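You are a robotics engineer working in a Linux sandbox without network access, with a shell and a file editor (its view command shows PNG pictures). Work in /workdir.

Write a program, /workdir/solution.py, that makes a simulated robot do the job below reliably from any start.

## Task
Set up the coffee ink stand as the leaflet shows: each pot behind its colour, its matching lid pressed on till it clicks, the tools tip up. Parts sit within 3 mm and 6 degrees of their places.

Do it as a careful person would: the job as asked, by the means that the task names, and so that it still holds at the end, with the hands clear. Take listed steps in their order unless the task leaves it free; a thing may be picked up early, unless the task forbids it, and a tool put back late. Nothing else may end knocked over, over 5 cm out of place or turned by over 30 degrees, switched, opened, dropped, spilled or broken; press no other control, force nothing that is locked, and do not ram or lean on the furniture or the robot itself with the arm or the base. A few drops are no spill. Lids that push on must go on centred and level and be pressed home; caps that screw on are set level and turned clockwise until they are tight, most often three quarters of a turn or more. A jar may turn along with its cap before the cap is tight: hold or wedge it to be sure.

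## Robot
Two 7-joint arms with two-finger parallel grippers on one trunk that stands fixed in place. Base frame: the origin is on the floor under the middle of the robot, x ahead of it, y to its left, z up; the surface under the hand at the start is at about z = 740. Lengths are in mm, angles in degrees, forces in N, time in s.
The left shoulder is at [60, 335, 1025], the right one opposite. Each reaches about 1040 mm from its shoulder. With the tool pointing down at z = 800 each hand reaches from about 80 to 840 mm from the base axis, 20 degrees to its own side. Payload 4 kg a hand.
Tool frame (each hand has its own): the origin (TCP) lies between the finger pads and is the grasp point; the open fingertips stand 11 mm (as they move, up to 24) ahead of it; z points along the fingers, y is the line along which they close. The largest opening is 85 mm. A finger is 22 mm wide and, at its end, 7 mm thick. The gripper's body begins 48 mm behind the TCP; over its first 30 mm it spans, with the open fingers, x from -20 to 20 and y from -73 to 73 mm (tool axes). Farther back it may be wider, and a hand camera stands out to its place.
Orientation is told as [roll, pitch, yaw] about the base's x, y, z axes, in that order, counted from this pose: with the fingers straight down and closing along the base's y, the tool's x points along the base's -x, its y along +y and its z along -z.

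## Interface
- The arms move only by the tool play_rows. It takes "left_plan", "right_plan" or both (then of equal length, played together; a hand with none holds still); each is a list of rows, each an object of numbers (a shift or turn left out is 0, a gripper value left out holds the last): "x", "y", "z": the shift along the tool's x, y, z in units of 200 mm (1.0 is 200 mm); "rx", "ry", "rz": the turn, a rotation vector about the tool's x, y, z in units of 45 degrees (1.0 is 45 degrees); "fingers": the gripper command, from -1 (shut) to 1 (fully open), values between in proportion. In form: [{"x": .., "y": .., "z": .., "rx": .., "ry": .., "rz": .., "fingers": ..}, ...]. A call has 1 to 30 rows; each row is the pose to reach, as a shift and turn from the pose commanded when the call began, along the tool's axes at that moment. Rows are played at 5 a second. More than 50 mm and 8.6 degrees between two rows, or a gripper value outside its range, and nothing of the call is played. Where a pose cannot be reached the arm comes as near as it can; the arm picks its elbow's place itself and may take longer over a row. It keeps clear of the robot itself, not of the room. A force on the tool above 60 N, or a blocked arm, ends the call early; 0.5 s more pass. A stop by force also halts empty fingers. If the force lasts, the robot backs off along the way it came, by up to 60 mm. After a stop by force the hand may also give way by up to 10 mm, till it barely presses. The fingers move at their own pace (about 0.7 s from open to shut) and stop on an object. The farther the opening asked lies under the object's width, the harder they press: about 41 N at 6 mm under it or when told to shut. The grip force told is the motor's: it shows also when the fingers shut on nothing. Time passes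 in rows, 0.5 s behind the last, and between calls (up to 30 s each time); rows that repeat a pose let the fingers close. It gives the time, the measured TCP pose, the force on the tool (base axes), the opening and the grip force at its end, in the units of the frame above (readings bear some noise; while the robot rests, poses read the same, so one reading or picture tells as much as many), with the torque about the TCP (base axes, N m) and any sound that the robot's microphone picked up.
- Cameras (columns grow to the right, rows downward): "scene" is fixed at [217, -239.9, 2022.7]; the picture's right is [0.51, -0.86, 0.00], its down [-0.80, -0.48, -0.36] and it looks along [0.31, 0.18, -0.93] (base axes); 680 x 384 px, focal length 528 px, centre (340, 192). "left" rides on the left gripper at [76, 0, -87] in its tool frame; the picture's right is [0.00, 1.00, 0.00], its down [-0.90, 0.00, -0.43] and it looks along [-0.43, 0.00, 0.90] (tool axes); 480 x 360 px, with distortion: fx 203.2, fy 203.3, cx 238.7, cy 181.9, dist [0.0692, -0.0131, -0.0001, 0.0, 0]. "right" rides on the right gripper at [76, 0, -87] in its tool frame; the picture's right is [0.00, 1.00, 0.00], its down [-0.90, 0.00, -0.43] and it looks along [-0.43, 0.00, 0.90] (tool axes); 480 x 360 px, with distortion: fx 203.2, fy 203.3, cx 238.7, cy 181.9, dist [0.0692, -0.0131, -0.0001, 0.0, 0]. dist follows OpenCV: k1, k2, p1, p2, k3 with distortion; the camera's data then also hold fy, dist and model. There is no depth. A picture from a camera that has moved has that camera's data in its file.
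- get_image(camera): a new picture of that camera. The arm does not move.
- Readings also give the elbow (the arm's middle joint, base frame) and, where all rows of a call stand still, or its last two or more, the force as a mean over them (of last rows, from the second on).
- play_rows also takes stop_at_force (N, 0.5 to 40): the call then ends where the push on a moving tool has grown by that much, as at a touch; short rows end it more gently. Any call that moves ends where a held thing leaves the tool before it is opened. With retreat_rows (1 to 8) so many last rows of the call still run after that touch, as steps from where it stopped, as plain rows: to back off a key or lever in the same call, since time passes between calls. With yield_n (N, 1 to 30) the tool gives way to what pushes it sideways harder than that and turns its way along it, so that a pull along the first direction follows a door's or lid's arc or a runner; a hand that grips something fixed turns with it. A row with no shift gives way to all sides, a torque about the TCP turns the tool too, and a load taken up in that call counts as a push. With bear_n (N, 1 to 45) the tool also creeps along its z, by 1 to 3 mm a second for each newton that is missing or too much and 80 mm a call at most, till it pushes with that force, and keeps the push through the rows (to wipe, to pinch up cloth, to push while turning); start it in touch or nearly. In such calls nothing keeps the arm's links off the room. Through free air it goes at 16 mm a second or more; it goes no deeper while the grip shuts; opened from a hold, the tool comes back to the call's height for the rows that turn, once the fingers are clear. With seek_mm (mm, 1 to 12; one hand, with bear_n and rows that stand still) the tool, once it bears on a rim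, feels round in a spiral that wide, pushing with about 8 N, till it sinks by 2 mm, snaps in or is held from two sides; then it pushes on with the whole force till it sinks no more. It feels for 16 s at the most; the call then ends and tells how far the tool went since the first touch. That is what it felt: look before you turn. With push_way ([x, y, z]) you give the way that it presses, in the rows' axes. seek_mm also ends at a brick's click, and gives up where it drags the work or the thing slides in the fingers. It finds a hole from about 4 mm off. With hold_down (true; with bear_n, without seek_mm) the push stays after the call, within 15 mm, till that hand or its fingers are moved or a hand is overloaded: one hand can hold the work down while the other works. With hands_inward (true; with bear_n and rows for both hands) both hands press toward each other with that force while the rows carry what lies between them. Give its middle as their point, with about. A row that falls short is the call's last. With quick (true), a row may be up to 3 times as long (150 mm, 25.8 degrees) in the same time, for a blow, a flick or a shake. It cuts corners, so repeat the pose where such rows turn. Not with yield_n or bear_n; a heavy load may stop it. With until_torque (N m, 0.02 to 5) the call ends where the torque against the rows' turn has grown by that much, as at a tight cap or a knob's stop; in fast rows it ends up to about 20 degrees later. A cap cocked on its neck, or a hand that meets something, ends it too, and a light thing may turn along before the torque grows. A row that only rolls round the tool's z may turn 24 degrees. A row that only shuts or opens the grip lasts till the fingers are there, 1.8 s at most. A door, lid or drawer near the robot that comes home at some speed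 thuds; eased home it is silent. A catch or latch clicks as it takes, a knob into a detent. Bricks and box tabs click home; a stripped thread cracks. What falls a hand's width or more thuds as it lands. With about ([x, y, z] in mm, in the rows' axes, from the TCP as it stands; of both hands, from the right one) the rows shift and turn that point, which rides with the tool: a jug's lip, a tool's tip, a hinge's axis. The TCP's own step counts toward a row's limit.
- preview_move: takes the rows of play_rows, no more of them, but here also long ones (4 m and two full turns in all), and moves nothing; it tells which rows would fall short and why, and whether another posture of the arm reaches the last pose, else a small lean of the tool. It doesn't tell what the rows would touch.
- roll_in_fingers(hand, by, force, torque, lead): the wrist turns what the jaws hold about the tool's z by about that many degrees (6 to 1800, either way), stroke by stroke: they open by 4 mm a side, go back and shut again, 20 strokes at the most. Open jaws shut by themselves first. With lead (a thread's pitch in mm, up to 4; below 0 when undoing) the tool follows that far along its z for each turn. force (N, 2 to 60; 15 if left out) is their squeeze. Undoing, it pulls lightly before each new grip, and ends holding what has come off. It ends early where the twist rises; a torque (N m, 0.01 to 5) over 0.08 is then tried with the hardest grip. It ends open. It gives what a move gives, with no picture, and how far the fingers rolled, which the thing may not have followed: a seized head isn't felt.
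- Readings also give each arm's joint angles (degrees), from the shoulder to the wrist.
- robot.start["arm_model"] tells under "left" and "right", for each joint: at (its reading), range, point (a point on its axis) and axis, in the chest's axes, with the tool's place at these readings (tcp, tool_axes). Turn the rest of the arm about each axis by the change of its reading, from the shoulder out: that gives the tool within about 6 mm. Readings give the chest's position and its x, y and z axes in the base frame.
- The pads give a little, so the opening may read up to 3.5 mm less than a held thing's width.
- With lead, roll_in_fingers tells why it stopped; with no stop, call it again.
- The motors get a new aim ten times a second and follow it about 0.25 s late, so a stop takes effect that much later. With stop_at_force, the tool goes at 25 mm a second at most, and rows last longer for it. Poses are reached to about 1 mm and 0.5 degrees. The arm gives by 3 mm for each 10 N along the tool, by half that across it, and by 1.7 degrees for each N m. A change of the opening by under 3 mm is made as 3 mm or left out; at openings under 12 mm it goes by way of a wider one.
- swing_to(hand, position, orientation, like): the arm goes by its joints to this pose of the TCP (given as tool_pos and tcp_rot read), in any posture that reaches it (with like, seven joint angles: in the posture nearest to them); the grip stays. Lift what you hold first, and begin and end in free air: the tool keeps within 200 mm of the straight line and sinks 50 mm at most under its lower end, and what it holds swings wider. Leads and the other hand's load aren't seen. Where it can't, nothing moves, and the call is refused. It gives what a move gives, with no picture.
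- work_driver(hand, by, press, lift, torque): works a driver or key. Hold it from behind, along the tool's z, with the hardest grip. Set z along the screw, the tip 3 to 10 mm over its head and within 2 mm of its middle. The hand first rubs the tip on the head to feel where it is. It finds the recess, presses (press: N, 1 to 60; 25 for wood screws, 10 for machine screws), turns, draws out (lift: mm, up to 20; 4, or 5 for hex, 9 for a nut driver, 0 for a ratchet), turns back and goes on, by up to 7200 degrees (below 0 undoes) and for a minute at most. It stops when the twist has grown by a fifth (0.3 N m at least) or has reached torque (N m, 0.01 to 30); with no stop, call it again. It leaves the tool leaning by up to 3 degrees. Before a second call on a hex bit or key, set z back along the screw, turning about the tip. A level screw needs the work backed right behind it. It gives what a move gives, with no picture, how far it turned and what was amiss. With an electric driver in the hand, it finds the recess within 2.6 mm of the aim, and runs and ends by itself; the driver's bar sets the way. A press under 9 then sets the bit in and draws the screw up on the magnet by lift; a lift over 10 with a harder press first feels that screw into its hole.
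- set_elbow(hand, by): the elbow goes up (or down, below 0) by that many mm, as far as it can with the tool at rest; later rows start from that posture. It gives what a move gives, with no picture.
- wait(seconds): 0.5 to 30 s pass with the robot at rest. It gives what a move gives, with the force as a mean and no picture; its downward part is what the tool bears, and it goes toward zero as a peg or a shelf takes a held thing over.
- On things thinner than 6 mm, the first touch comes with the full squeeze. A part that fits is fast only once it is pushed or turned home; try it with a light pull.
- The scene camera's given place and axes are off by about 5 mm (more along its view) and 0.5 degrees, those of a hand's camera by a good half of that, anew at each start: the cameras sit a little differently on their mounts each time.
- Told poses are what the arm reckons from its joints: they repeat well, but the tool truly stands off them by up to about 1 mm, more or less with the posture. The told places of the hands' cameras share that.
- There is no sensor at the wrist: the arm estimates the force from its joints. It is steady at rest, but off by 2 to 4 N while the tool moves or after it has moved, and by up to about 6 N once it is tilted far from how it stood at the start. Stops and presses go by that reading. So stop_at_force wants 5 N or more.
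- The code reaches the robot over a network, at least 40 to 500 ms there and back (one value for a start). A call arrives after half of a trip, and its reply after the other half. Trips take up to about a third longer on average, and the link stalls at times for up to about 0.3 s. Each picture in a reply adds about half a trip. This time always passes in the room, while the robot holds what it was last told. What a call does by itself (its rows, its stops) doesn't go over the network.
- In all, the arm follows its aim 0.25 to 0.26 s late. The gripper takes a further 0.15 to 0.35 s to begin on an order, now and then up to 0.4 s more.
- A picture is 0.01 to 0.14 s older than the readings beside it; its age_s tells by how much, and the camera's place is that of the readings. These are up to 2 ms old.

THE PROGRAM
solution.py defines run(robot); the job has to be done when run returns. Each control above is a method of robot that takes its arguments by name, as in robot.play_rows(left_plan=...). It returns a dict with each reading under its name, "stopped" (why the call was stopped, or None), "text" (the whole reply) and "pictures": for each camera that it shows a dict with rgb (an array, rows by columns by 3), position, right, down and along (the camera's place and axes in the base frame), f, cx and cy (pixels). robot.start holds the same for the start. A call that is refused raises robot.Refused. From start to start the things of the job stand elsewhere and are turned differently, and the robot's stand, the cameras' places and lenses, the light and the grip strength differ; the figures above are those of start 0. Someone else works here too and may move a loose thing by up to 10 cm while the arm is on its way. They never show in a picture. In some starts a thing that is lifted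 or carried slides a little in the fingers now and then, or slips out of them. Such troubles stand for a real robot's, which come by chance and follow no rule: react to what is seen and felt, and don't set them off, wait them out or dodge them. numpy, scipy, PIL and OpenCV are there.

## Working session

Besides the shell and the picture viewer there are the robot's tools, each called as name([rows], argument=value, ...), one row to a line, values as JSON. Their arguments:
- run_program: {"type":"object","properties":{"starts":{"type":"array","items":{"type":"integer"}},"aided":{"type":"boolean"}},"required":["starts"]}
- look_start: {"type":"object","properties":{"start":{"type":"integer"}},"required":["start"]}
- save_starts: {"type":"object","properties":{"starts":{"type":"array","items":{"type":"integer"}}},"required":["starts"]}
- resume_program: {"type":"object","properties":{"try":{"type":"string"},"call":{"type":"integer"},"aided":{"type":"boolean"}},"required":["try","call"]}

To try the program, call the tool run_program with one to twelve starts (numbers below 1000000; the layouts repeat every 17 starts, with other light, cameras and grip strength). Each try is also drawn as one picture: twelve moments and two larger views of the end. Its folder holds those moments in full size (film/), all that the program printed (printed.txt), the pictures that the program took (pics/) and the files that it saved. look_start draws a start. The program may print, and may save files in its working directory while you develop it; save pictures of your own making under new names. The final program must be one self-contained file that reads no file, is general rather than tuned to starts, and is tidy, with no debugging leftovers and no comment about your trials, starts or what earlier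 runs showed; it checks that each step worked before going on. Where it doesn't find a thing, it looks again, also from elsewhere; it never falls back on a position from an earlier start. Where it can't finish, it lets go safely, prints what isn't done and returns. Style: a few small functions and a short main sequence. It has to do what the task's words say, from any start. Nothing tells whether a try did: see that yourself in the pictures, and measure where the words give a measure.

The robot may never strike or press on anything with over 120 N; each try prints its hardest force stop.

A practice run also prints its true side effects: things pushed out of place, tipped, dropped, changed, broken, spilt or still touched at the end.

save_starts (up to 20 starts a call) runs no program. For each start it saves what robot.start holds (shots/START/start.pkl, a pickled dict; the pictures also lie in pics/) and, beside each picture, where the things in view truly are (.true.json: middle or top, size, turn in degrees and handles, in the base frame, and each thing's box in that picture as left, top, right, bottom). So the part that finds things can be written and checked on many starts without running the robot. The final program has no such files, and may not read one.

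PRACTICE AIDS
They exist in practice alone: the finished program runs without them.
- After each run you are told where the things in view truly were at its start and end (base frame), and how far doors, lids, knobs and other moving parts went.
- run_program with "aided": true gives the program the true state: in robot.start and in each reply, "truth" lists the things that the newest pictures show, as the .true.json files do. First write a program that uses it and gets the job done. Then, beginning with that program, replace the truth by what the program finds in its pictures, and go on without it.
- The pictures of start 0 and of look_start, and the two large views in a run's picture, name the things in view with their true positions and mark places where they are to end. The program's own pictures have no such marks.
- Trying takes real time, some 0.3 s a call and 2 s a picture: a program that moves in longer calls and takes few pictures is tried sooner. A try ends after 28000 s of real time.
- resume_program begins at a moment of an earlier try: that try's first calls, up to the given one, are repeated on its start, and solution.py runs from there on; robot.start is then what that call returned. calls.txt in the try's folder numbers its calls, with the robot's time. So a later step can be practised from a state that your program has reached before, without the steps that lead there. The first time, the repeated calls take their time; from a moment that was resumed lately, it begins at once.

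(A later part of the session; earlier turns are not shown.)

run_program(starts=[1], aided=true)

```text
start 1: the program ran to its end; ended at 40 s after 41 calls; force stops 0; side effects: none; picture: runs/004_start1/film.png
truly, at the start (base frame, mm): pale coffee ink pot middle [615.0, 270.0, 768.0], turned -90.0 degrees; light coffee ink pot middle [549.0, 190.0, 768.0], turned 165.0 degrees; strong coffee ink pot middle [535.0, 270.0, 768.0], turned -90.0 degrees; dark coffee ink pot middle [630.0, 209.0, 768.0], turned -56.0 degrees; rail post middle [695.0, 180.0, 784.0], turned -90.0 degrees; rail post middle [695.0, 120.0, 784.0], turned -90.0 degrees; tool rail middle [760.0, 150.0, 762.0], turned -90.0 degrees; inking fork middle [695.0, -190.0, 825.0], turned -90.0 degrees; wash brush middle [695.0, -120.0, 828.0], turned -90.0 degrees; dip pen middle [695.0, -60.0, 826.0], turned -90.0 degrees; pot lid middle [535.0, -270.0, 755.0], turned -90.0 degrees; pot lid middle [615.0, -270.0, 755.0], turned -90.0 degrees; pot lid middle [615.0, -190.0, 755.0], turned -90.0 degrees; pot lid middle [535.0, -190.0, 755.0], turned -90.0 degrees; ink stand base middle [565.0, 0.0, 760.0], turned -90.0 degrees; ink stand project board middle [635.0, 0.0, 764.0], turned -90.0 degrees
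truly, at the end (base frame, mm): pale coffee ink pot middle [615.0, 270.0, 768.0], turned -90.0 degrees; light coffee ink pot middle [549.0, 190.0, 768.0], turned 165.0 degrees; strong coffee ink pot middle [535.0, 270.0, 768.0], turned -90.0 degrees; dark coffee ink pot middle [630.0, 209.0, 768.0], turned -56.0 degrees; rail post middle [695.0, 180.0, 784.0], turned -90.0 degrees; rail post middle [695.0, 120.0, 784.0], turned -90.0 degrees; tool rail middle [760.0, 150.0, 762.0], turned -90.0 degrees; inking fork middle [695.0, -190.0, 825.0], turned -90.0 degrees; wash brush middle [695.0, -120.0, 828.0], turned -90.0 degrees; dip pen middle [695.0, -60.0, 826.0], turned -90.0 degrees; pot lid middle [535.0, -270.0, 755.0], turned -90.0 degrees; ink stand leaflet middle [922.0, 3.0, 873.0], turned -91.0 degrees; ink stand project board middle [635.0, 0.0, 764.0], turned -90.0 degrees; ink stand base middle [565.0, 0.0, 760.0], turned -90.0 degrees
4, -20.0, -0.2] F [ 0.9 -0.2 -1.3] w 85.2 None t 9.9 [35.9, 41.8, -15.9, 103.3, 51.9, 32.7, 89.8] 
left go [480  50 790] -> [479.2  49.7 789.7] [-0.2, -20.0, -0.2] F [ 1.3 -0.4 -1. ] w 85.2 None t 10.9 [33.1, 39.7, -12.1, 111.1, 57.1, 24.7, 87.1] 
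left go [480 230 810] -> [479.7 229.1 810.3] [0.2, -20.1, 0.2] F [ 0.9  0.2 -1.3] w 85.2 None t 13.5 [13.4, 29.9, -5.8, 127.4, 68.2, 9.9, 95.4] 
left go [570 230 850] -> [570.2 231.1 850.1] [0.0, 0.1, 0.0] F [-0.2 -0.7 -0.7] w 85.2 None t 16.1 [-11.1, 46.3, -39.0, 86.1, 31.9, 59.2, 144.1] 
left go [670 150 850] -> [669.2 148.7 848.8] [-0.2, -19.8, -0.3] F [ 0.9 -0.3 -1.5] w 85.2 None t 17.7 [2.6, 47.2, -30.2, 83.9, 44.9, 42.0, 128.3] 
left go [740 150 860] -> [740.2 150.8 861.2] [0.1, 0.1, 0.0] F [ 1.3  0.1 -0.6] w 85.2 None t 19.4 [9.3, 70.3, -32.6, 23.5, 30.5, 89.7, 158.3] 
left go [720 100 950] -> [720.2 100.7 950.2] [-0.2, -40.2, 0.5] F [ 1.9 -0.7 -0.6] w 85.2 None t 21.5 [19.0, 37.8, -12.2, 86.3, 55.1, 29.9, 110.6] 
left go [ 450  300 1030] -> [ 450.4  299.8 1029.7] [0.1, -0.3, -0.1] F [ 1.2 -1.  -1.2] w 85.2 None t 24.2 [-25.7, 16.3, -39.1, 94.4, 10.8, 72.8, 164.7] 
right go [ 570 -230  820] -> [ 569.3 -230.7  818.4] [0.0, 0.1, 0.1] F [-0.8 -0.4  0.9] w 85.2 None t 26.2 [-8.1, 47.4, -33.0, 88.1, 29.9, 53.7, 145.6] 
right go [ 500 -230  790] -> [ 500.1 -229.9  790.4] [-0.1, -24.8, -0.1] F [-1.7 -0.2  1.2] w 85.2 None t 28.5 [42.6, 37.6, 34.1, 130.0, 59.9, -14.0, 99.4] 
right go [ 600 -120  900] -> [ 600.2 -119.9  900.7] [0.2, -40.1, -0.2] F [-1.6 -0.8  0.3] w 85.2 None t 30.3 [53.5, 32.4, 31.1, 113.7, 55.9, 4.4, 93.6] 
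right go [650 -90 860] -> [650.2 -90.6 858.5] [-0.6, -40.1, 0.3] F [-1.8  0.4  1. ] w 85.2 None t 31.4 [48.7, 41.9, 26.1, 103.7, 54.6, 5.4, 93.0] 
right go [ 650 -190  860] -> [ 649.6 -189.5  860.5] [0.3, -40.1, 0.0] F [-0.8  1.1 -0.2] w 85.2 None t 32.6 [46.0, 40.9, 39.0, 113.0, 57.5, -11.8, 96.5] 
right go [ 620 -190  960] -> [ 620.1 -190.4  960.5] [0.2, 0.3, -0.1] F [-0.3 -0.8 -0.9] w 85.2 None t 35.3 [-3.9, 46.0, -39.6, 62.3, 27.4, 80.4, 148.9] 
right go [ 740 -190  950] -> [ 739.9 -189.1  949.6] [-0.3, 0.1, 0.0] F [-2.4 -0.5 -0.1] w 85.2 None t 37.0 [10.2, 69.5, -33.3, 6.9, 32.4, 104.9, 166.0] 
right go [740 -90 950] -> [ 739.2 -168.   949. ] [-0.1, -0.3, 0.0] F [ 0.7 -0.3  1. ] w 85.2 None t 38.0 [13.3, 71.6, -32.6, 1.1, 32.6, 107.3, 166.1] 
right go [740 -90 960] -> [739.6 -90.1 960.1] [0.0, -40.0, 0.0] F [-2.2  0.9  0.7] w 85.2 None t 40.3 [13.4, 41.3, -23.3, 80.1, 59.7, 37.2, 111.6]
```

```bash
cd /workdir; ls runs/004_start1 runs/004_start1/*/ | head -100; head -c 3500 runs/004_start1/printed.txt; ls; cat runs/004_start1/calls.txt | head -5
```

```text
runs/004_start1:
base1.pkl
base1.png
base2.pkl
base2.png
base3.pkl
base3.png
base4.pkl
base4.png
base5.pkl
base5.png
base6.pkl
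base6.png
calls.txt
film
film.png
leaf1.pkl
leaf1.png
leaf2.pkl
leaf2.png
lids1.pkl
lids1.png
lids2.pkl
lids2.png
pics
posts1.pkl
posts1.png
pots1.pkl
pots1.png
pots2.pkl
pots2.png
printed.txt
rail1.pkl
rail1.png
solution.py
tools1.pkl
tools1.png
tools2.pkl
tools2.png
tools3.pkl
tools3.png
tools4.pkl
tools4.png
tools5.pkl
tools5.png

runs/004_start1/film/:
00_0s.png
01_5s.png
02_5s.png
03_11s.png
04_16s.png
05_22s.png
06_22s.png
07_28s.png
08_35s.png
09_40s.png
10_40s.png
11_40s.png

runs/004_start1/pics/:
000_left.json
000_left.png
000_right.json
000_right.png
000_scene.json
000_scene.png
003_left.json
003_left.png
006_left.json
006_left.png
008_left.json
008_left.png
010_left.json
010_left.png
012_left.json
012_left.png
015_left.json
015_left.png
017_left.json
017_left.png
020_left.json
020_left.png
022_left.json
022_left.png
024_left.json
024_left.png
027_left.json
027_left.png
030_right.json
030_right.png
033_right.json
033_right.png
035_right.json
035_right.png
037_right.json
037_right.png
039_right.json
039_right.png
043_right.json
right go [ 450 -300 1030] -> [ 449.9 -300.1 1030.4] [0.2, -0.2, 0.0] F [-1.6 -0.1  1.3] w 85.2 None t 1.4 [-29.3, 17.4, -44.0, 94.2, 12.4, 73.3, 163.1] 
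left go [560   0 900] -> [559.7  -0.8 899.6] [0.1, 0.1, 0.2] F [ 0.5  0.8 -0.9] w 85.2 None t 3.9 [16.2, 52.3, -40.3, 62.4, 31.9, 75.6, 127.3] 
taken
dict_keys(['stopped', 'text', 'taken', 'truth', 'pictures'])
[{'name': 'pale coffee ink pot', 'centre': [615.0, 270.0, 768.0], 'size': [36.0, 36.0, 38.0], 'yaw': -90.0, 'tilt': 0, 'foot_top_z': [749.0, 787.0]}, {'name': 'light coffee ink pot', 'centre': [549.0, 190.0, 768.0], 'size': [36.0, 36.0, 38.0], 'yaw': 165.0, 'tilt': 0, 'foot_top_z': [749.0, 787.0]}, {'name': 'strong coffee ink pot', 'centre': [535.0, 270.0, 768.0], 'size': [36.0, 36.0, 38.0], 'yaw': -90.0, 'tilt': 0, 'foot_top_z': [749.0, 787.0]}, {'name': 'dark coffee ink pot', 'centre': [630.0, 209.0, 768.0], 'size': [36.0, 36.0, 38.0], 'yaw': -56.0, 'tilt': 0, 'foot_top_z': [749.0, 787.0]}, {'name': 'rail post', 'centre': [695.0, 180.0, 784.0], 'size': [16.0, 16.0, 66.0], 'yaw': -90.0, 'tilt': 0, 'foot_top_z': [751.0, 817.0]}, {'name': 'rail post', 'centre': [695.0, 120.0, 784.0], 'size': [16.0, 16.0, 66.0], 'yaw': -90.0, 'tilt': 0, 'foot_top_z': [751.0, 817.0]}, {'name': 'tool rail', 'centre': [760.0, 150.0, 762.0], 'size': [216.0, 28.0, 10.0], 'yaw': -90.0, 'tilt': 0, 'foot_top_z': [757.0, 767.0]}, {'name': 'inking fork', 'centre': [695.0, -190.0, 825.0], 'size': [22.0, 4.0, 152.0], 'yaw': -90.0, 'tilt': 0, 'foot_top_z': [749.0, 901.0]}, {'name': 'wash brush', 'centre': [695.0, -120.0, 828.0], 'size': [9.0, 9.0, 158.0], 'yaw': -90.0, 'tilt': 0, 'foot_top_z': [749.0, 907.0]}, {'name': 'dip pen', 'centre': [695.0, -60.0, 826.0], 'size': [11.0, 11.0, 154.0], 'yaw': -90.0, 'tilt': 0, 'foot_top_z': [749.0, 903.0]}, {'name': 'pot lid', 'centre': [535.0, -270.0, 755.0], 'size': [37.0, 37.0, 12.0], 'yaw': -90.0, 'tilt': 0, 'foot_top_z': [749.0, 761.0]}, {'name': 'pot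 lid', 'centre': [615.0, -270.0, 755.0], 'size': [37.0, 37.0, 12.0], 'yaw': -90.0, 'tilt': 0, 'foot_top_z': [749.0, 761.0]}, {'name': 'pot lid', 'centre': [615.0, -190.0, 755.0], 'size': [37.0, 37.0, 12.0], 'yaw': -90.0, 'tilt': 0, 'foot_top_z': [749.0, 761.0]}, {'name': 'pot lid', 'centre': [535.0, -190.0, 755.0], 'size': [37.0, 37.0, 12.0], 'yaw': -90.0, 'tilt': 0, 'foot_top_z': [749.0, 761.0]}, {'name': 'ink stand base', 'centre': [565.0, 0.0, 760.0], 'size': [230.0, 108.0, 22.0], 'yaw': -90.0, 'tilt': 0, 'foot_top_z': [749.0, 771.0]}, {'name': 'ink stand project board', 'centre': [635.0, 0.0, 764.0], 'size': [740.0, 330.0, 49.0], 'yaw': -90.0, 'tilt': 0, 'foot_top_z': [740.0, 789.0]}]
left go [540   0 830] -> [539.7   0.2 830.8] [-0.1, -0.1, -0.3] F [ 1.1  0.3 -0.9] w 85.2 None t 5.0 [15.9, 54.5, -38.6, 72.4, 34.4, 64.3, 123.1] 
left go [590  50 815] -> [590.5  50.  814.7] [-0.2, 0.1, 0.1] F [ 0.3 -0.5 -1. ] w 85.2 None t 6.1 [10.3, 57.8, -38.3, 68.1, 35.0, 65.2, 130.4] 
left go [590 -50 815] -> [590.8 -49.1 815.4] [-0.1, -0.1, 0.1] F [ 0.4 -0.2 -1. ] w 85.2 None t 8.1 [22.4, 63.8, -37.0, 52.2, 34.4, 72.7, 127.6] 
left go [480   0 800] -> [480.    0.1 800.1] [0.4, -20.0, -0.2] F [ 0.9 -0.2 -1.3] w 85.2 None t 9.9 [35.9, 41.8, -15.9, 103.3, 51.9, 32.7, 89.8] 
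left go [480  50 790] -> [479.2  49.7 789.7] [-0.2, -20.0, -0.2] F [ 1.3 -0.4 -1. ] w 85.2 None t 10.9 [33.1, 39.7, -12.1, 111.1, 57.1, 24.7, 87.1] 
left go [480 230 810] -> [479.7 229.1 810.3] [0.2, -20.1, 0.2] F [ 0.9  0.2 -1.3] w 85.2 None t 13.5 [13.4, 29.9, -dev
pics
runs
shots
solution.py
start0
v
1 1.4 s play_rows
2 3.9 s play_rows
3 4.0 s get_image
4 5.0 s play_rows
5 5.1 s get_image
```

```bash
cd /workdir; cat > dev/mont.py <<'EOF'
import sys, cv2, numpy as np
# usage: mont.py out cols scale files...
out, cols, sc = sys.argv[1], int(sys.argv[2]), float(sys.argv[3])
ims=[]
for f in sys.argv[4:]:
    im=cv2.imread(f)
    if im.shape[:2]==(360,480): im=im[::-1,::-1]
    im=cv2.resize(im,None,fx=sc,fy=sc,interpolation=cv2.INTER_CUBIC if sc>1 else cv2.INTER_AREA)
    cv2.putText(im,f[-34:],(3,12),0,0.4,(255,0,255),1); ims.append(im)
h=max(i.shape[0] for i in ims); w=max(i.shape[1] for i in ims)
ims=[cv2.copyMakeBorder(i,0,h-i.shape[0],0,w-i.shape[1],0) for i in ims]
while len(ims)%cols: ims.append(ims[0]*0)
cv2.imwrite(out,np.vstack([np.hstack(ims[i:i+cols]) for i in range(0,len(ims),cols)]))
EOF
D=runs/004_start1; python3 dev/mont.py v/a.png 2 2 $D/base{2,3,4,5}.png;  python3 dev/mont.py v/b.png 2 2 $D/{pots1,pots2,posts1,rail1}.png; python3 dev/mont.py v/c.png 2 2 $D/{lids1,lids2,leaf1,leaf2}.png; python3 dev/mont.py v/d.png 2 2 $D/tools{1,2,3,4}.png
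```

```text
(no output)
```

View /workdir/v/a.png

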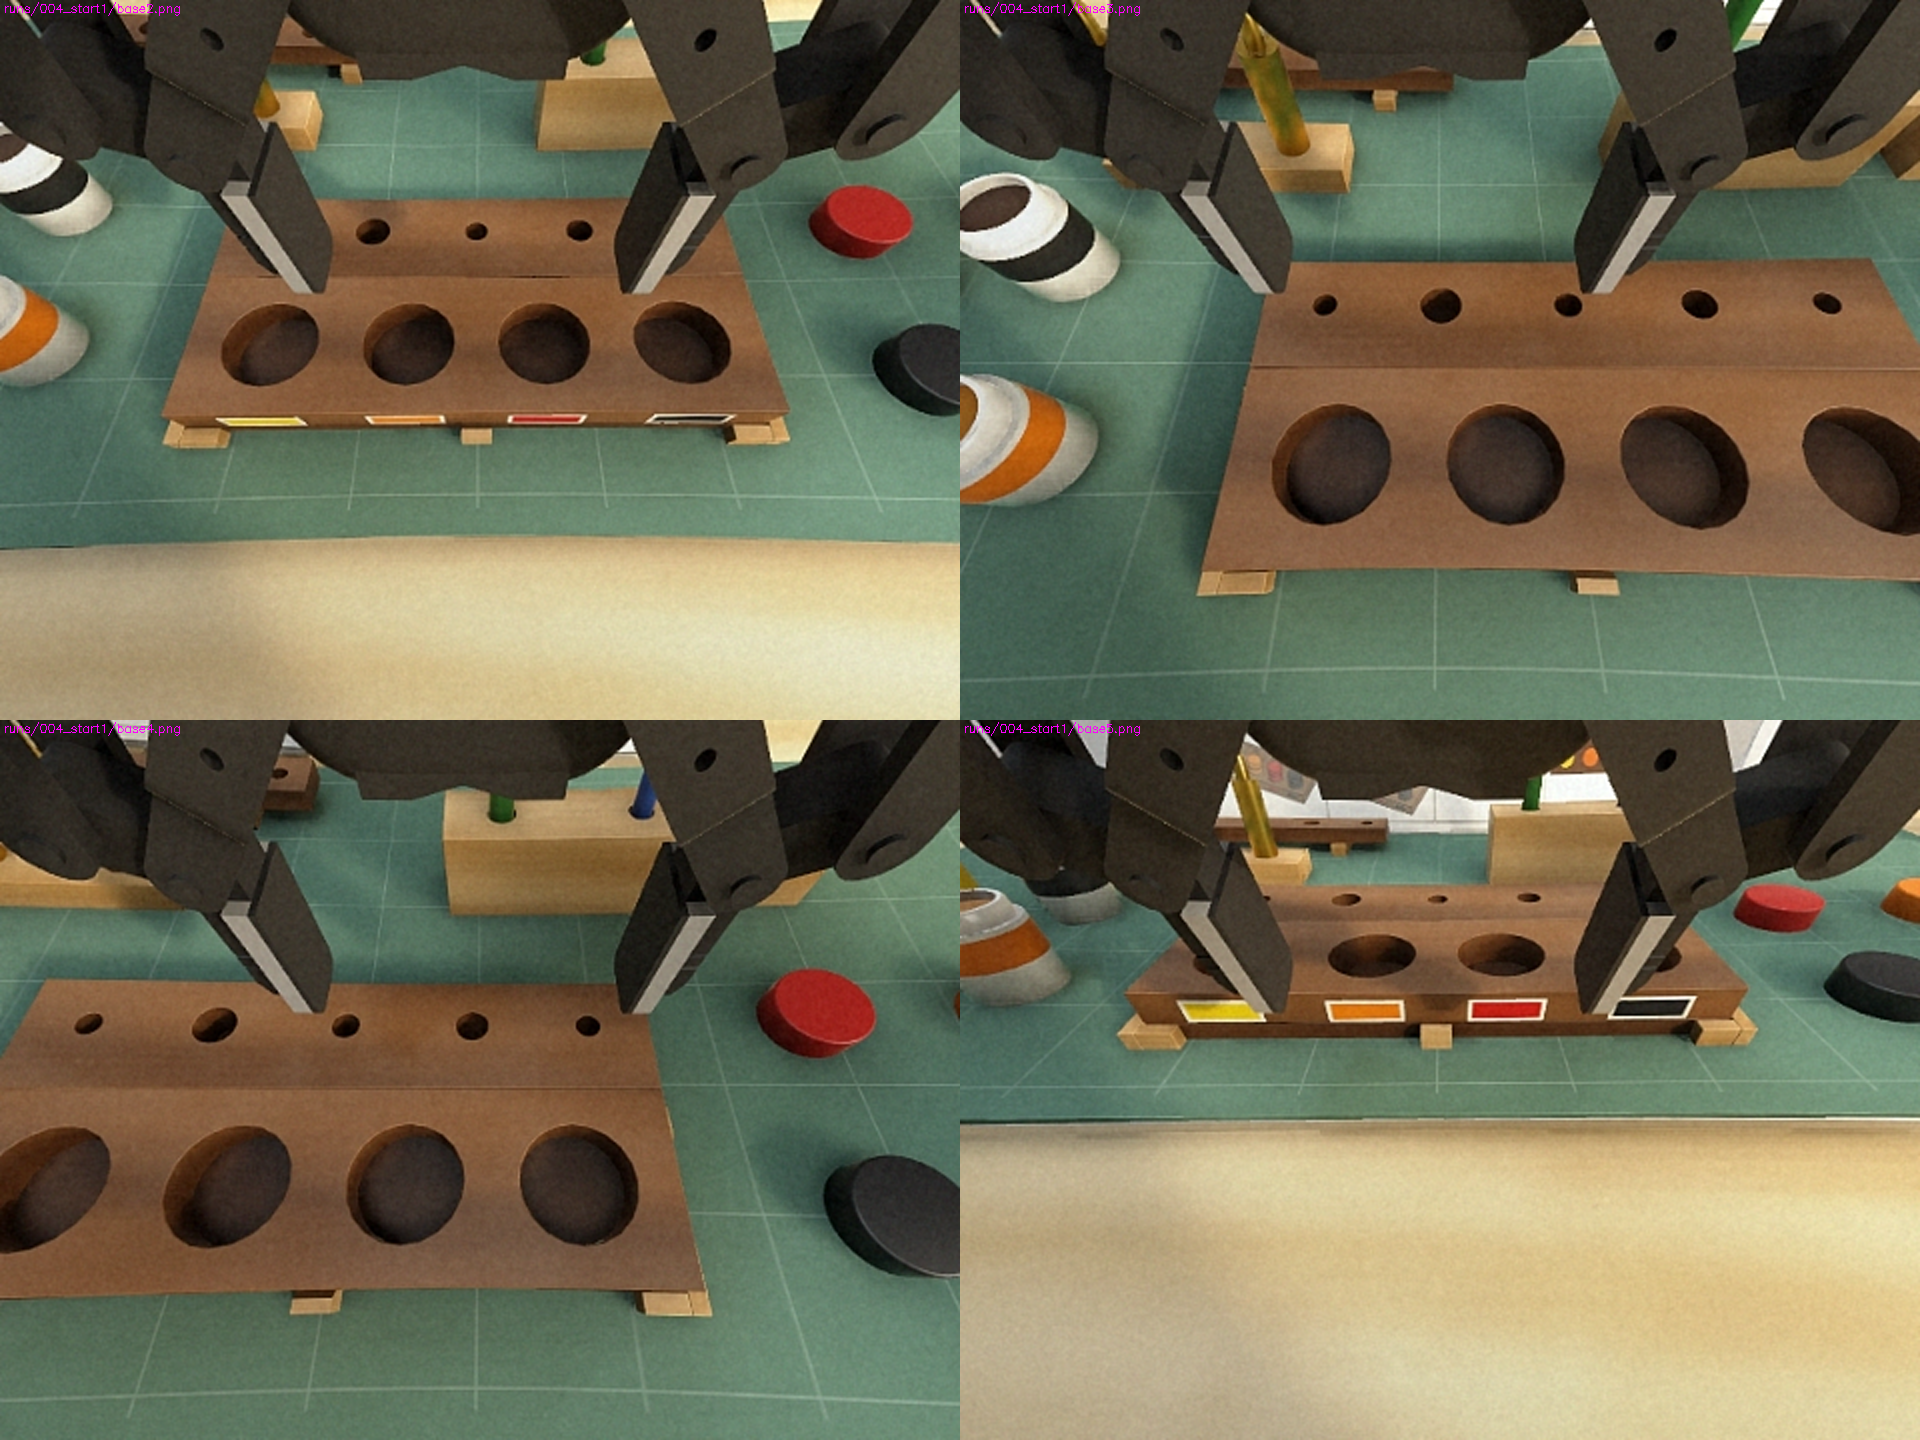

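View /workdir/v/b.png

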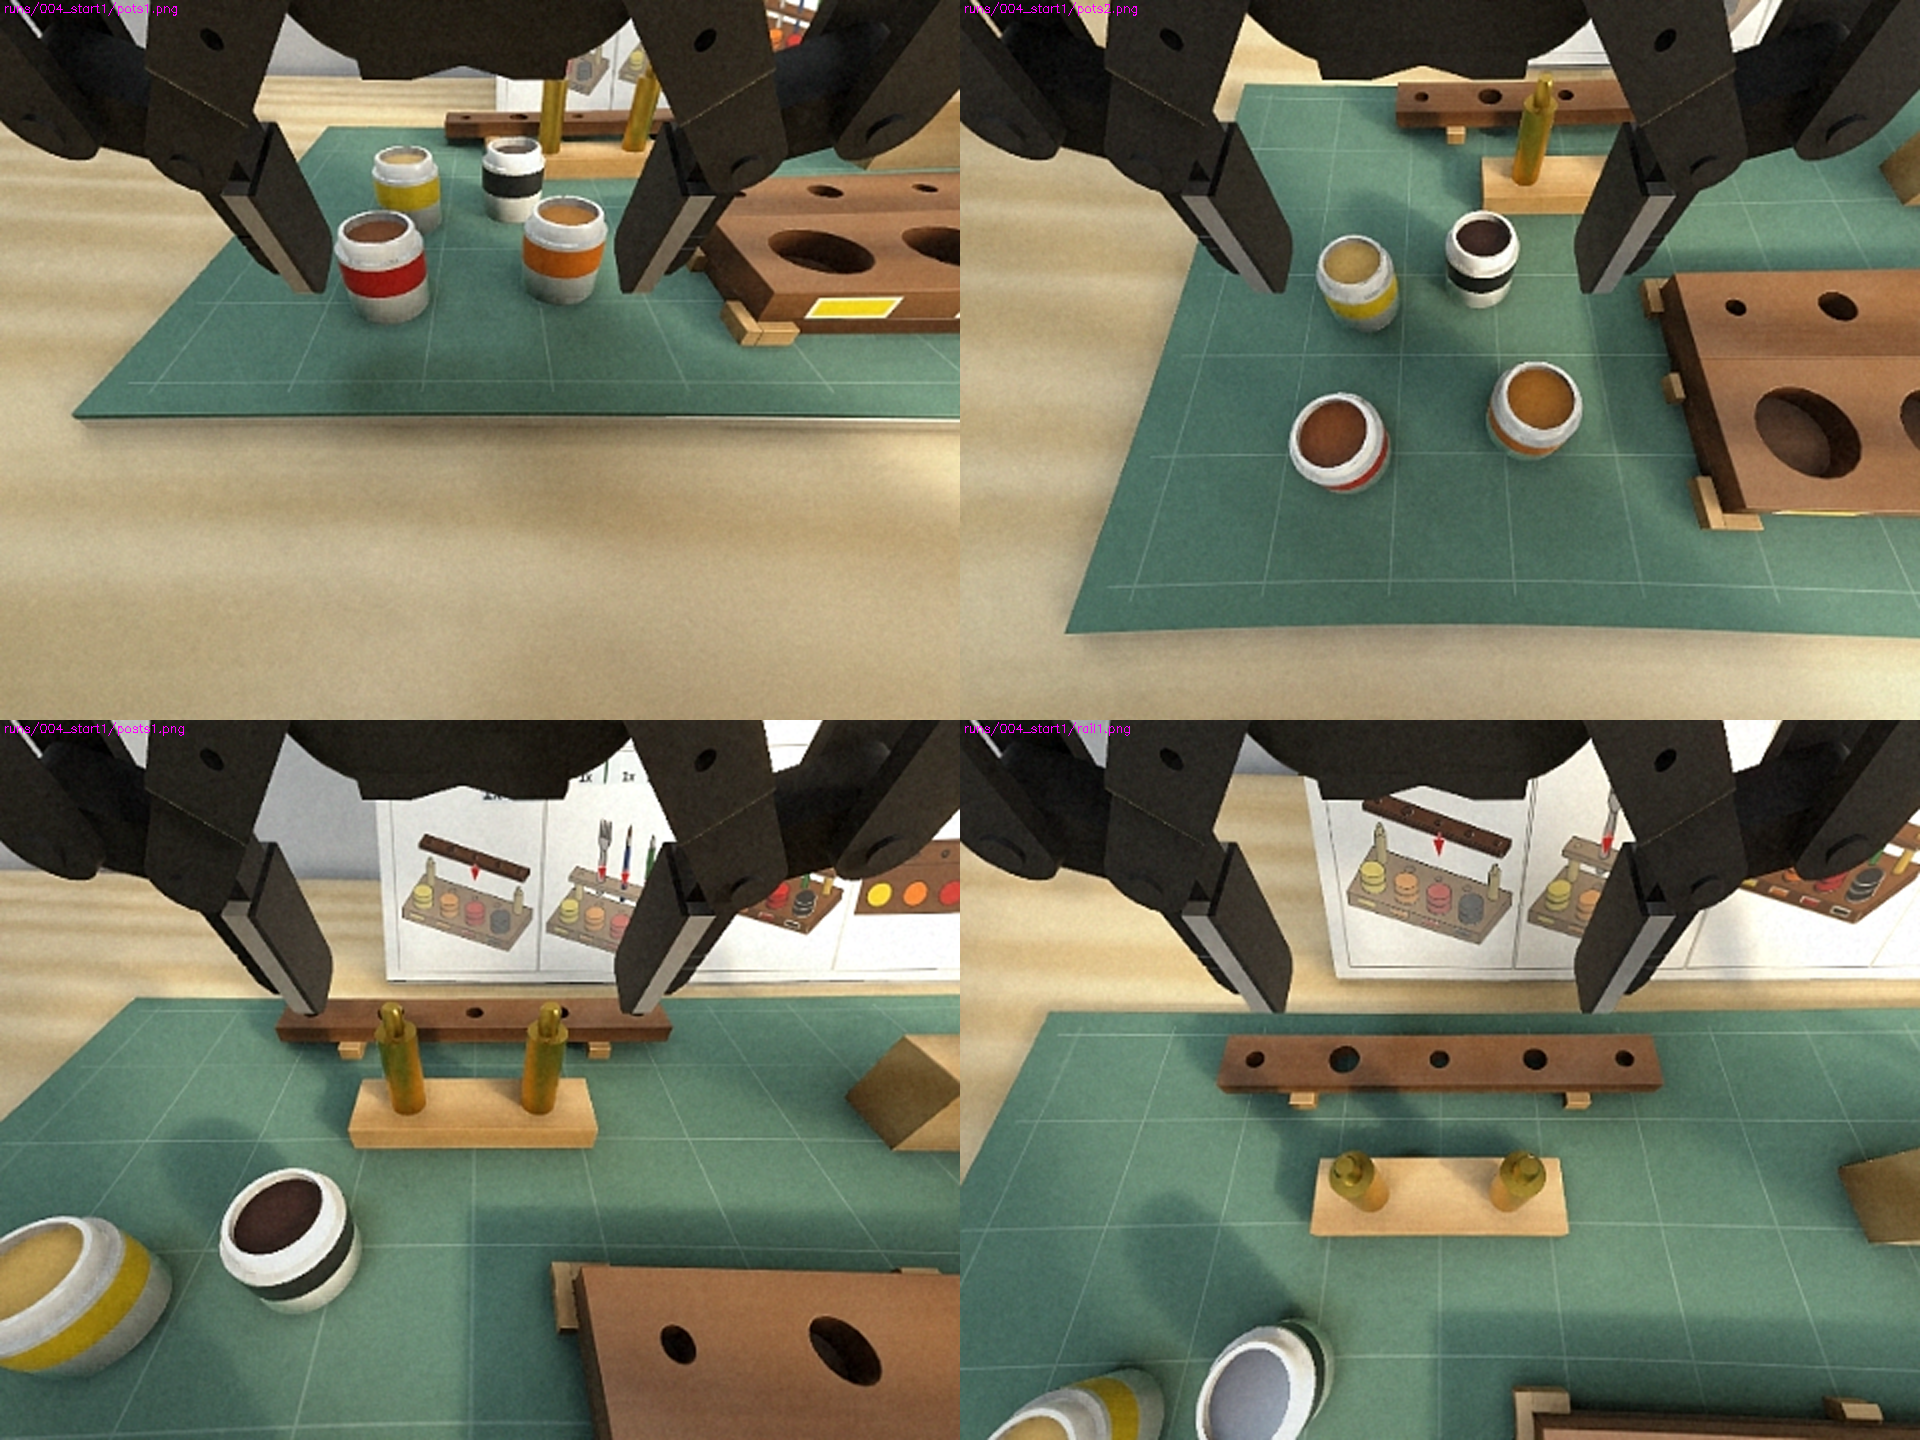

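View /workdir/v/c.png

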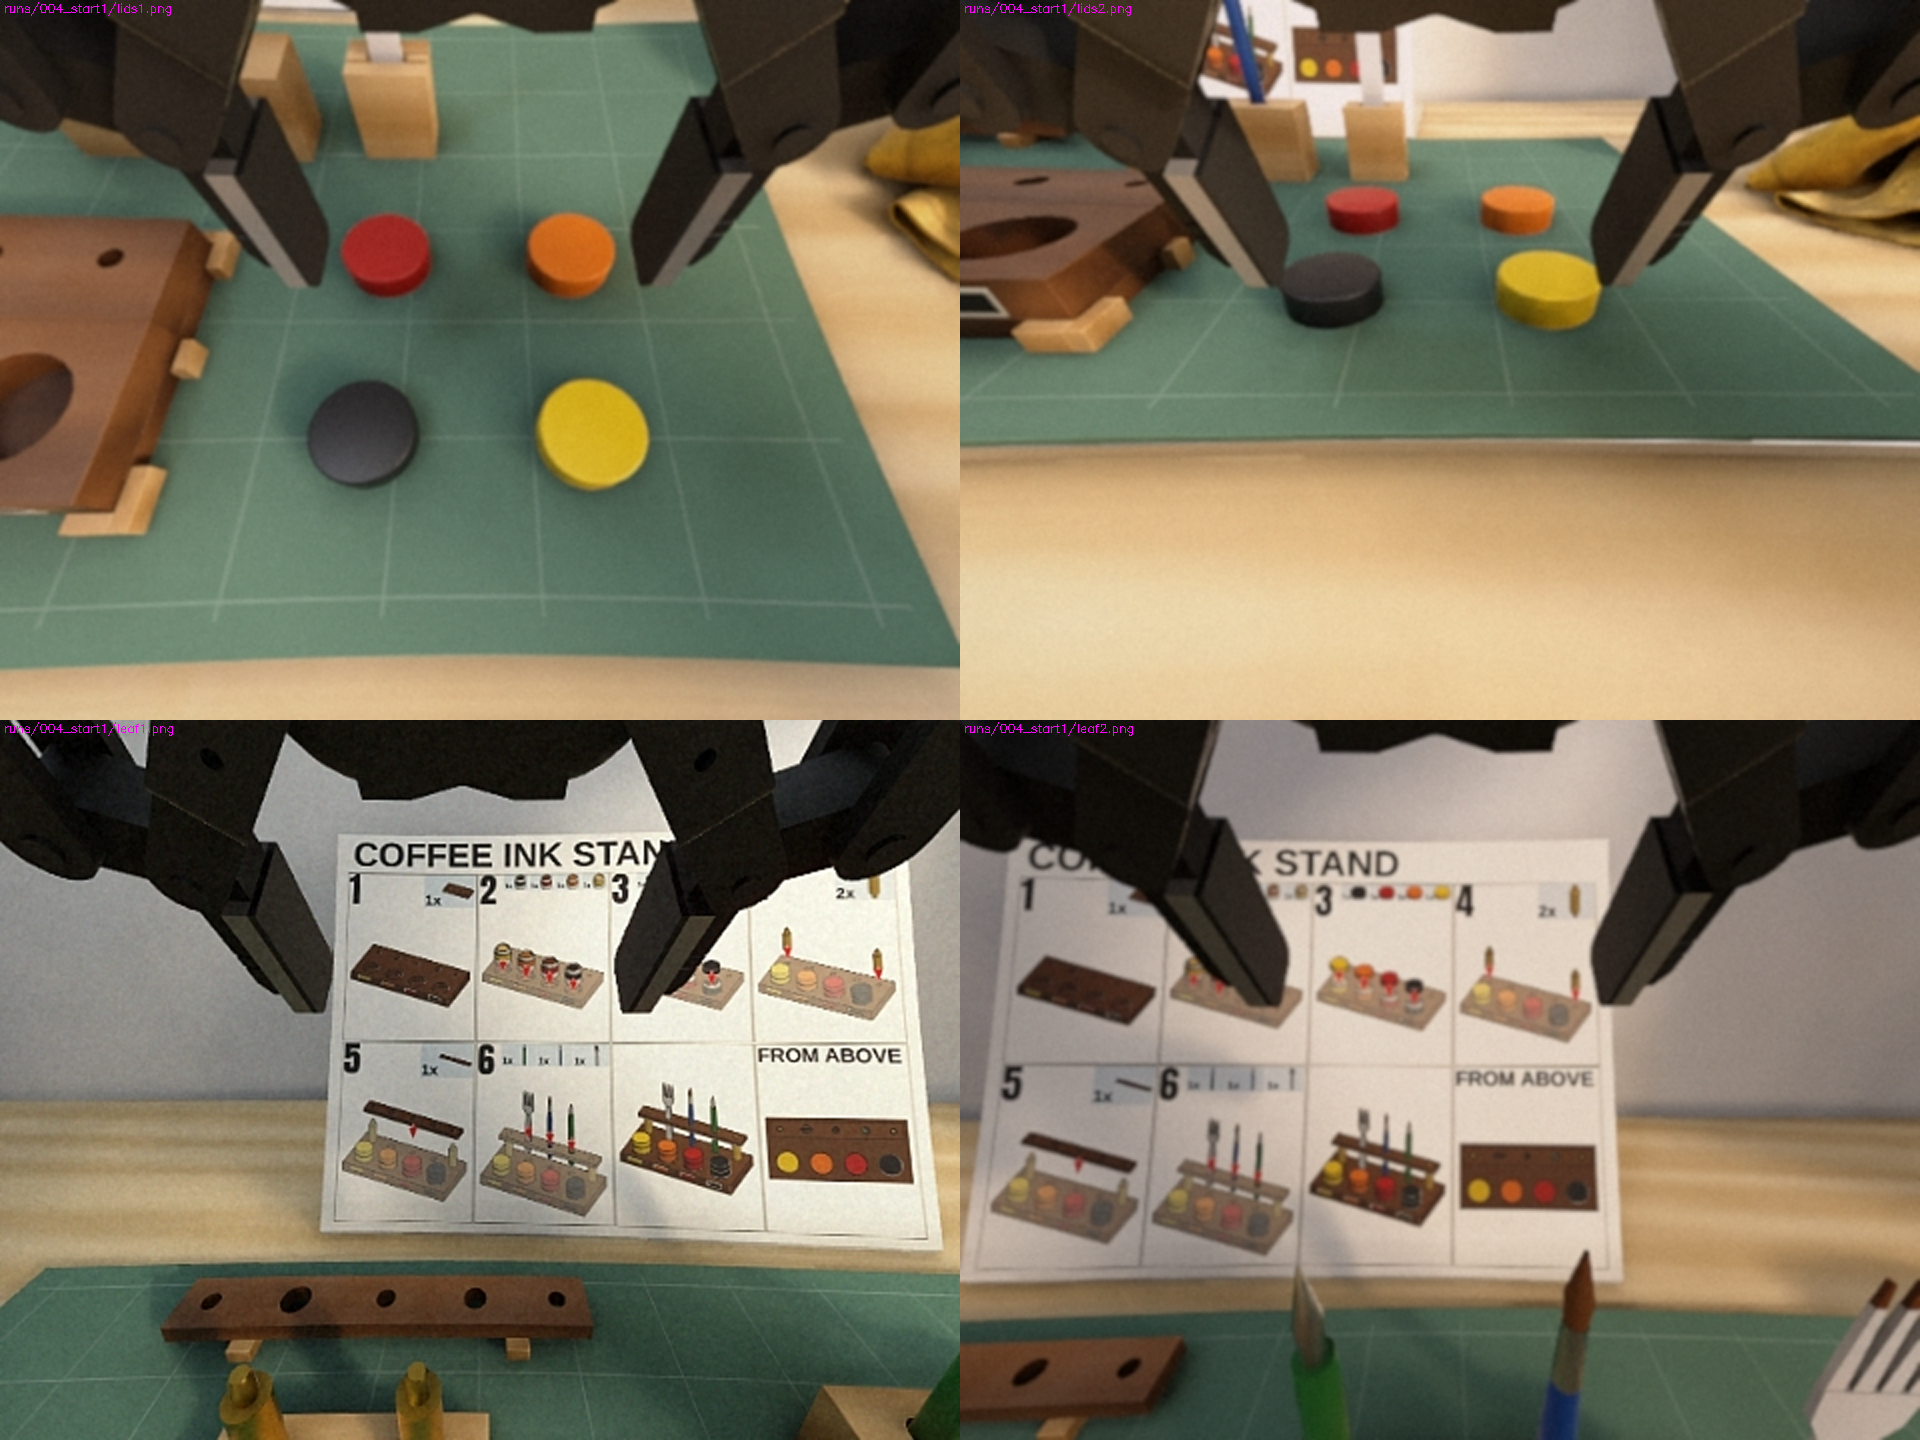

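View /workdir/v/d.png

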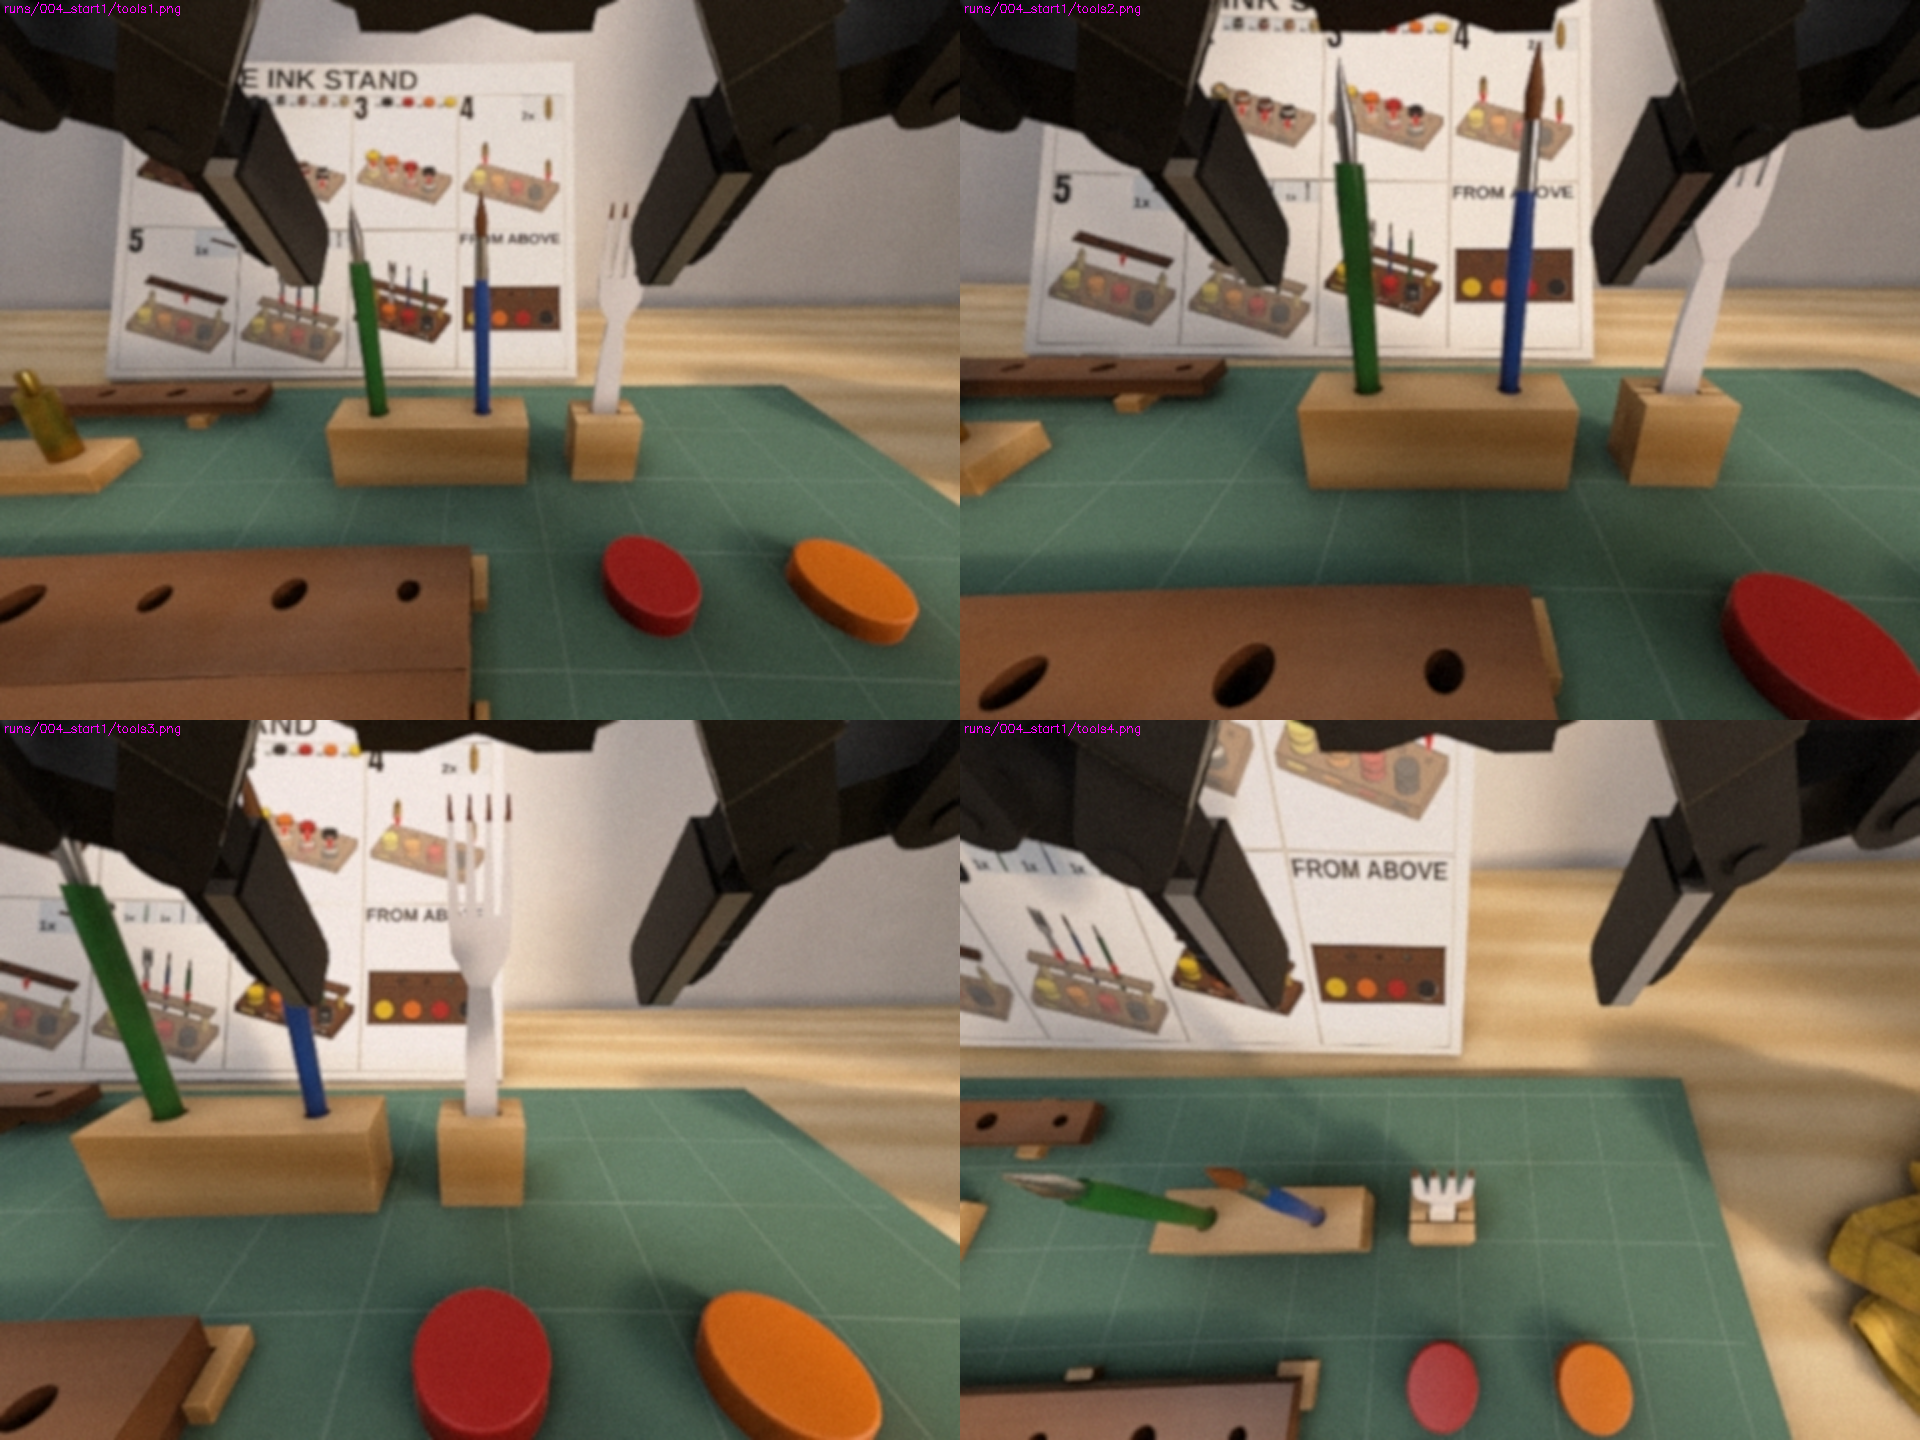

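```bash
cd /workdir; cat > dev/vis0.py <<'EOF'
import numpy as np, cv2, pickle
from scipy.spatial.transform import Rotation as Rot
from scipy.optimize import least_squares
from scipy.ndimage import map_coordinates, gaussian_filter1d
np.set_printoptions(precision=2,suppress=True,linewidth=180)
class Cam:
    def __init__(s,d,c=np.zeros(7)):
        pic=d['pic']; s.d=d; s.rgb=pic['rgb']
        A=np.array([pic['right'],pic['down'],pic['along']]).T
        s.o=pic['position']+A@c[:3]; s.A=A@Rot.from_rotvec(c[3:6],degrees=True).as_matrix()
        s.f=np.array([pic['f'],pic['fy']])*(1+c[6]/100); s.c=np.array([pic['cx'],pic['cy']]); s.k=np.array(pic['dist'])
        if len(c)>7: s.c=s.c+c[7:9]; s.k=s.k+np.array([c[9]/100,0,0,0,0])
    def proj(s,P):
        q=(np.asarray(P,float)-s.o)@s.A; x=q[...,:2]/q[...,2:]; r2=(x*x).sum(-1,keepdims=True)
        r2=np.minimum(r2,3)
        return x*(1+s.k[0]*r2+s.k[1]*r2*r2)*s.f+s.c
    def ray(s,uv):
        xd=(np.asarray(uv,float)-s.c)/s.f; x=xd.copy()
        for _ in range(10):
            r2=(x*x).sum(-1,keepdims=True); x=xd/(1+s.k[0]*r2+s.k[1]*r2*r2)
        return np.concatenate([x,np.ones_like(x[...,:1])],-1)@s.A.T
    def plane(s,uv,v,ax=2):
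        d=s.ray(uv); return s.o+d*((v-s.o[ax])/d[...,ax:ax+1])
    def sample(s,P):
        uv=s.proj(P).astype(np.float32); return cv2.remap(s.rgb,uv[...,0],uv[...,1],cv2.INTER_CUBIC)
def load(f): return pickle.load(open(f,'rb'))
def edges(cam,P,N,rng=4):
    uv=cam.proj(P); T=np.cross(N,[0,0,1.]); t=cam.proj(P+0.1*T)-uv; t/=np.linalg.norm(t,axis=1,keepdims=True)
    n=np.c_[t[:,1],-t[:,0]]; n*=np.sign(((cam.proj(P+0.1*N)-uv)*n).sum(1))[:,None]
    s=np.arange(-rng-1,rng+1.01,.25); q=(uv[:,None]+s[None,:,None]*n[:,None]).astype(np.float32)
    pr=cv2.remap(cam.rgb.astype(np.float32),q[...,0],q[...,1],cv2.INTER_CUBIC)
    g=np.linalg.norm(gaussian_filter1d(pr,2.5,axis=1,order=1),axis=2)*4
    g[:,:4]=0; g[:,-4:]=0
    k=g.argmax(1); ok=(g.max(1)>5)&(uv[:,0]>6)&(uv[:,0]<474)&(uv[:,1]>6)&(uv[:,1]<354)&(k>4)&(k<len(s)-5)
    ok&=(uv[:,1]<208)|((abs(uv[:,0]-241)<60)&(uv[:,1]<310))
    return uv+s[k][:,None]*n,n,ok
EOF
cat > dev/m1.py <<'EOF'
from vis0 import *
D=[load(f'/workdir/runs/004_start1/{n}.pkl') for n in 'base1 base2 base3 base4 base5 base6 pots1 pots2 posts1'.split()]
H=np.array([[545,81,19],[545,27,19],[545,-27,19],[545,-81,19],[599,95,4.5],[599,50,7.5],[599,0,5],[599,-50,6],[599,-95,4.5]],float)
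def model(H):
    P=[];N=[]
    for h in H:
        a=np.linspace(0,2*np.pi,32,endpoint=False); n=np.c_[np.cos(a),np.sin(a),0*a]
        P.append([h[0],h[1],771]+h[2]*n);N.append(n)
    t=np.linspace(-.9,.9,30)
    for sg in(-1,1):
        P.append(np.c_[565+54*sg+0*t,115*t,771+0*t]);N.append(np.tile([sg,0,0.],(30,1)))
        P.append(np.c_[565+54*t,115*sg+0*t,771+0*t]);N.append(np.tile([0,sg,0.],(30,1)))
    return np.vstack(P),np.vstack(N)
for nc in (6,7,10):
  x=np.r_[np.zeros(10),H.ravel()]
  for rng in (6,5,3,2,1.5,1.5):
    P,N=model(x[10:].reshape(-1,3)); E=[edges(Cam(d,x[:10]),P,N,rng) for d in D]
    def res(x):
        P,N=model(x[10:].reshape(-1,3))
        return np.concatenate([((Cam(d,x[:10]).proj(P)-e)*n).sum(1)[ok] for d,(e,n,ok) in zip(D,E)]+[x[nc:10]*100]*20)
    r=least_squares(res,x,loss='cauchy',f_scale=rng/5); x=r.x
  print(x[:10],np.median(abs(r.fun))); print(x[10:].reshape(-1,3).T)
EOF
cd dev; python3 m1.py
```

```text
[-3.29  1.32 -1.18 -0.09  0.39  0.1   0.   -0.   -0.   -0.  ] 0.24136429076251292
[[540.88 540.91 540.84 540.82 599.06 599.16 599.15 599.09 599.04]
 [ 82.55  27.37 -27.76 -82.75  92.22  48.21  -0.14 -48.22 -92.2 ]
 [ 18.58  18.59  18.55  18.56   4.5    7.78   5.1    6.06   4.41]]
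[-3.27  1.29 -1.48 -0.11  0.38  0.1   0.2  -0.   -0.   -0.  ] 0.24356369610433481
[[540.9  540.93 540.84 540.86 599.05 599.12 599.15 599.11 599.06]
 [ 82.54  27.37 -27.75 -82.76  92.2   48.18  -0.15 -48.22 -92.19]
 [ 18.58  18.59  18.55  18.56   4.51   7.78   5.1    6.06   4.4 ]]
[-3.54  1.13 -1.05  0.09  0.3   0.11 -0.01 -0.75 -1.01  0.  ] 0.24135287273135853
[[540.93 540.98 540.92 540.89 599.04 599.13 599.24 599.19 599.15]
 [ 82.51  27.4  -27.68 -82.72  92.15  48.16  -0.02 -48.09 -92.12]
 [ 18.6   18.6   18.57  18.59   4.45   7.73   5.1    6.08   4.41]]
```

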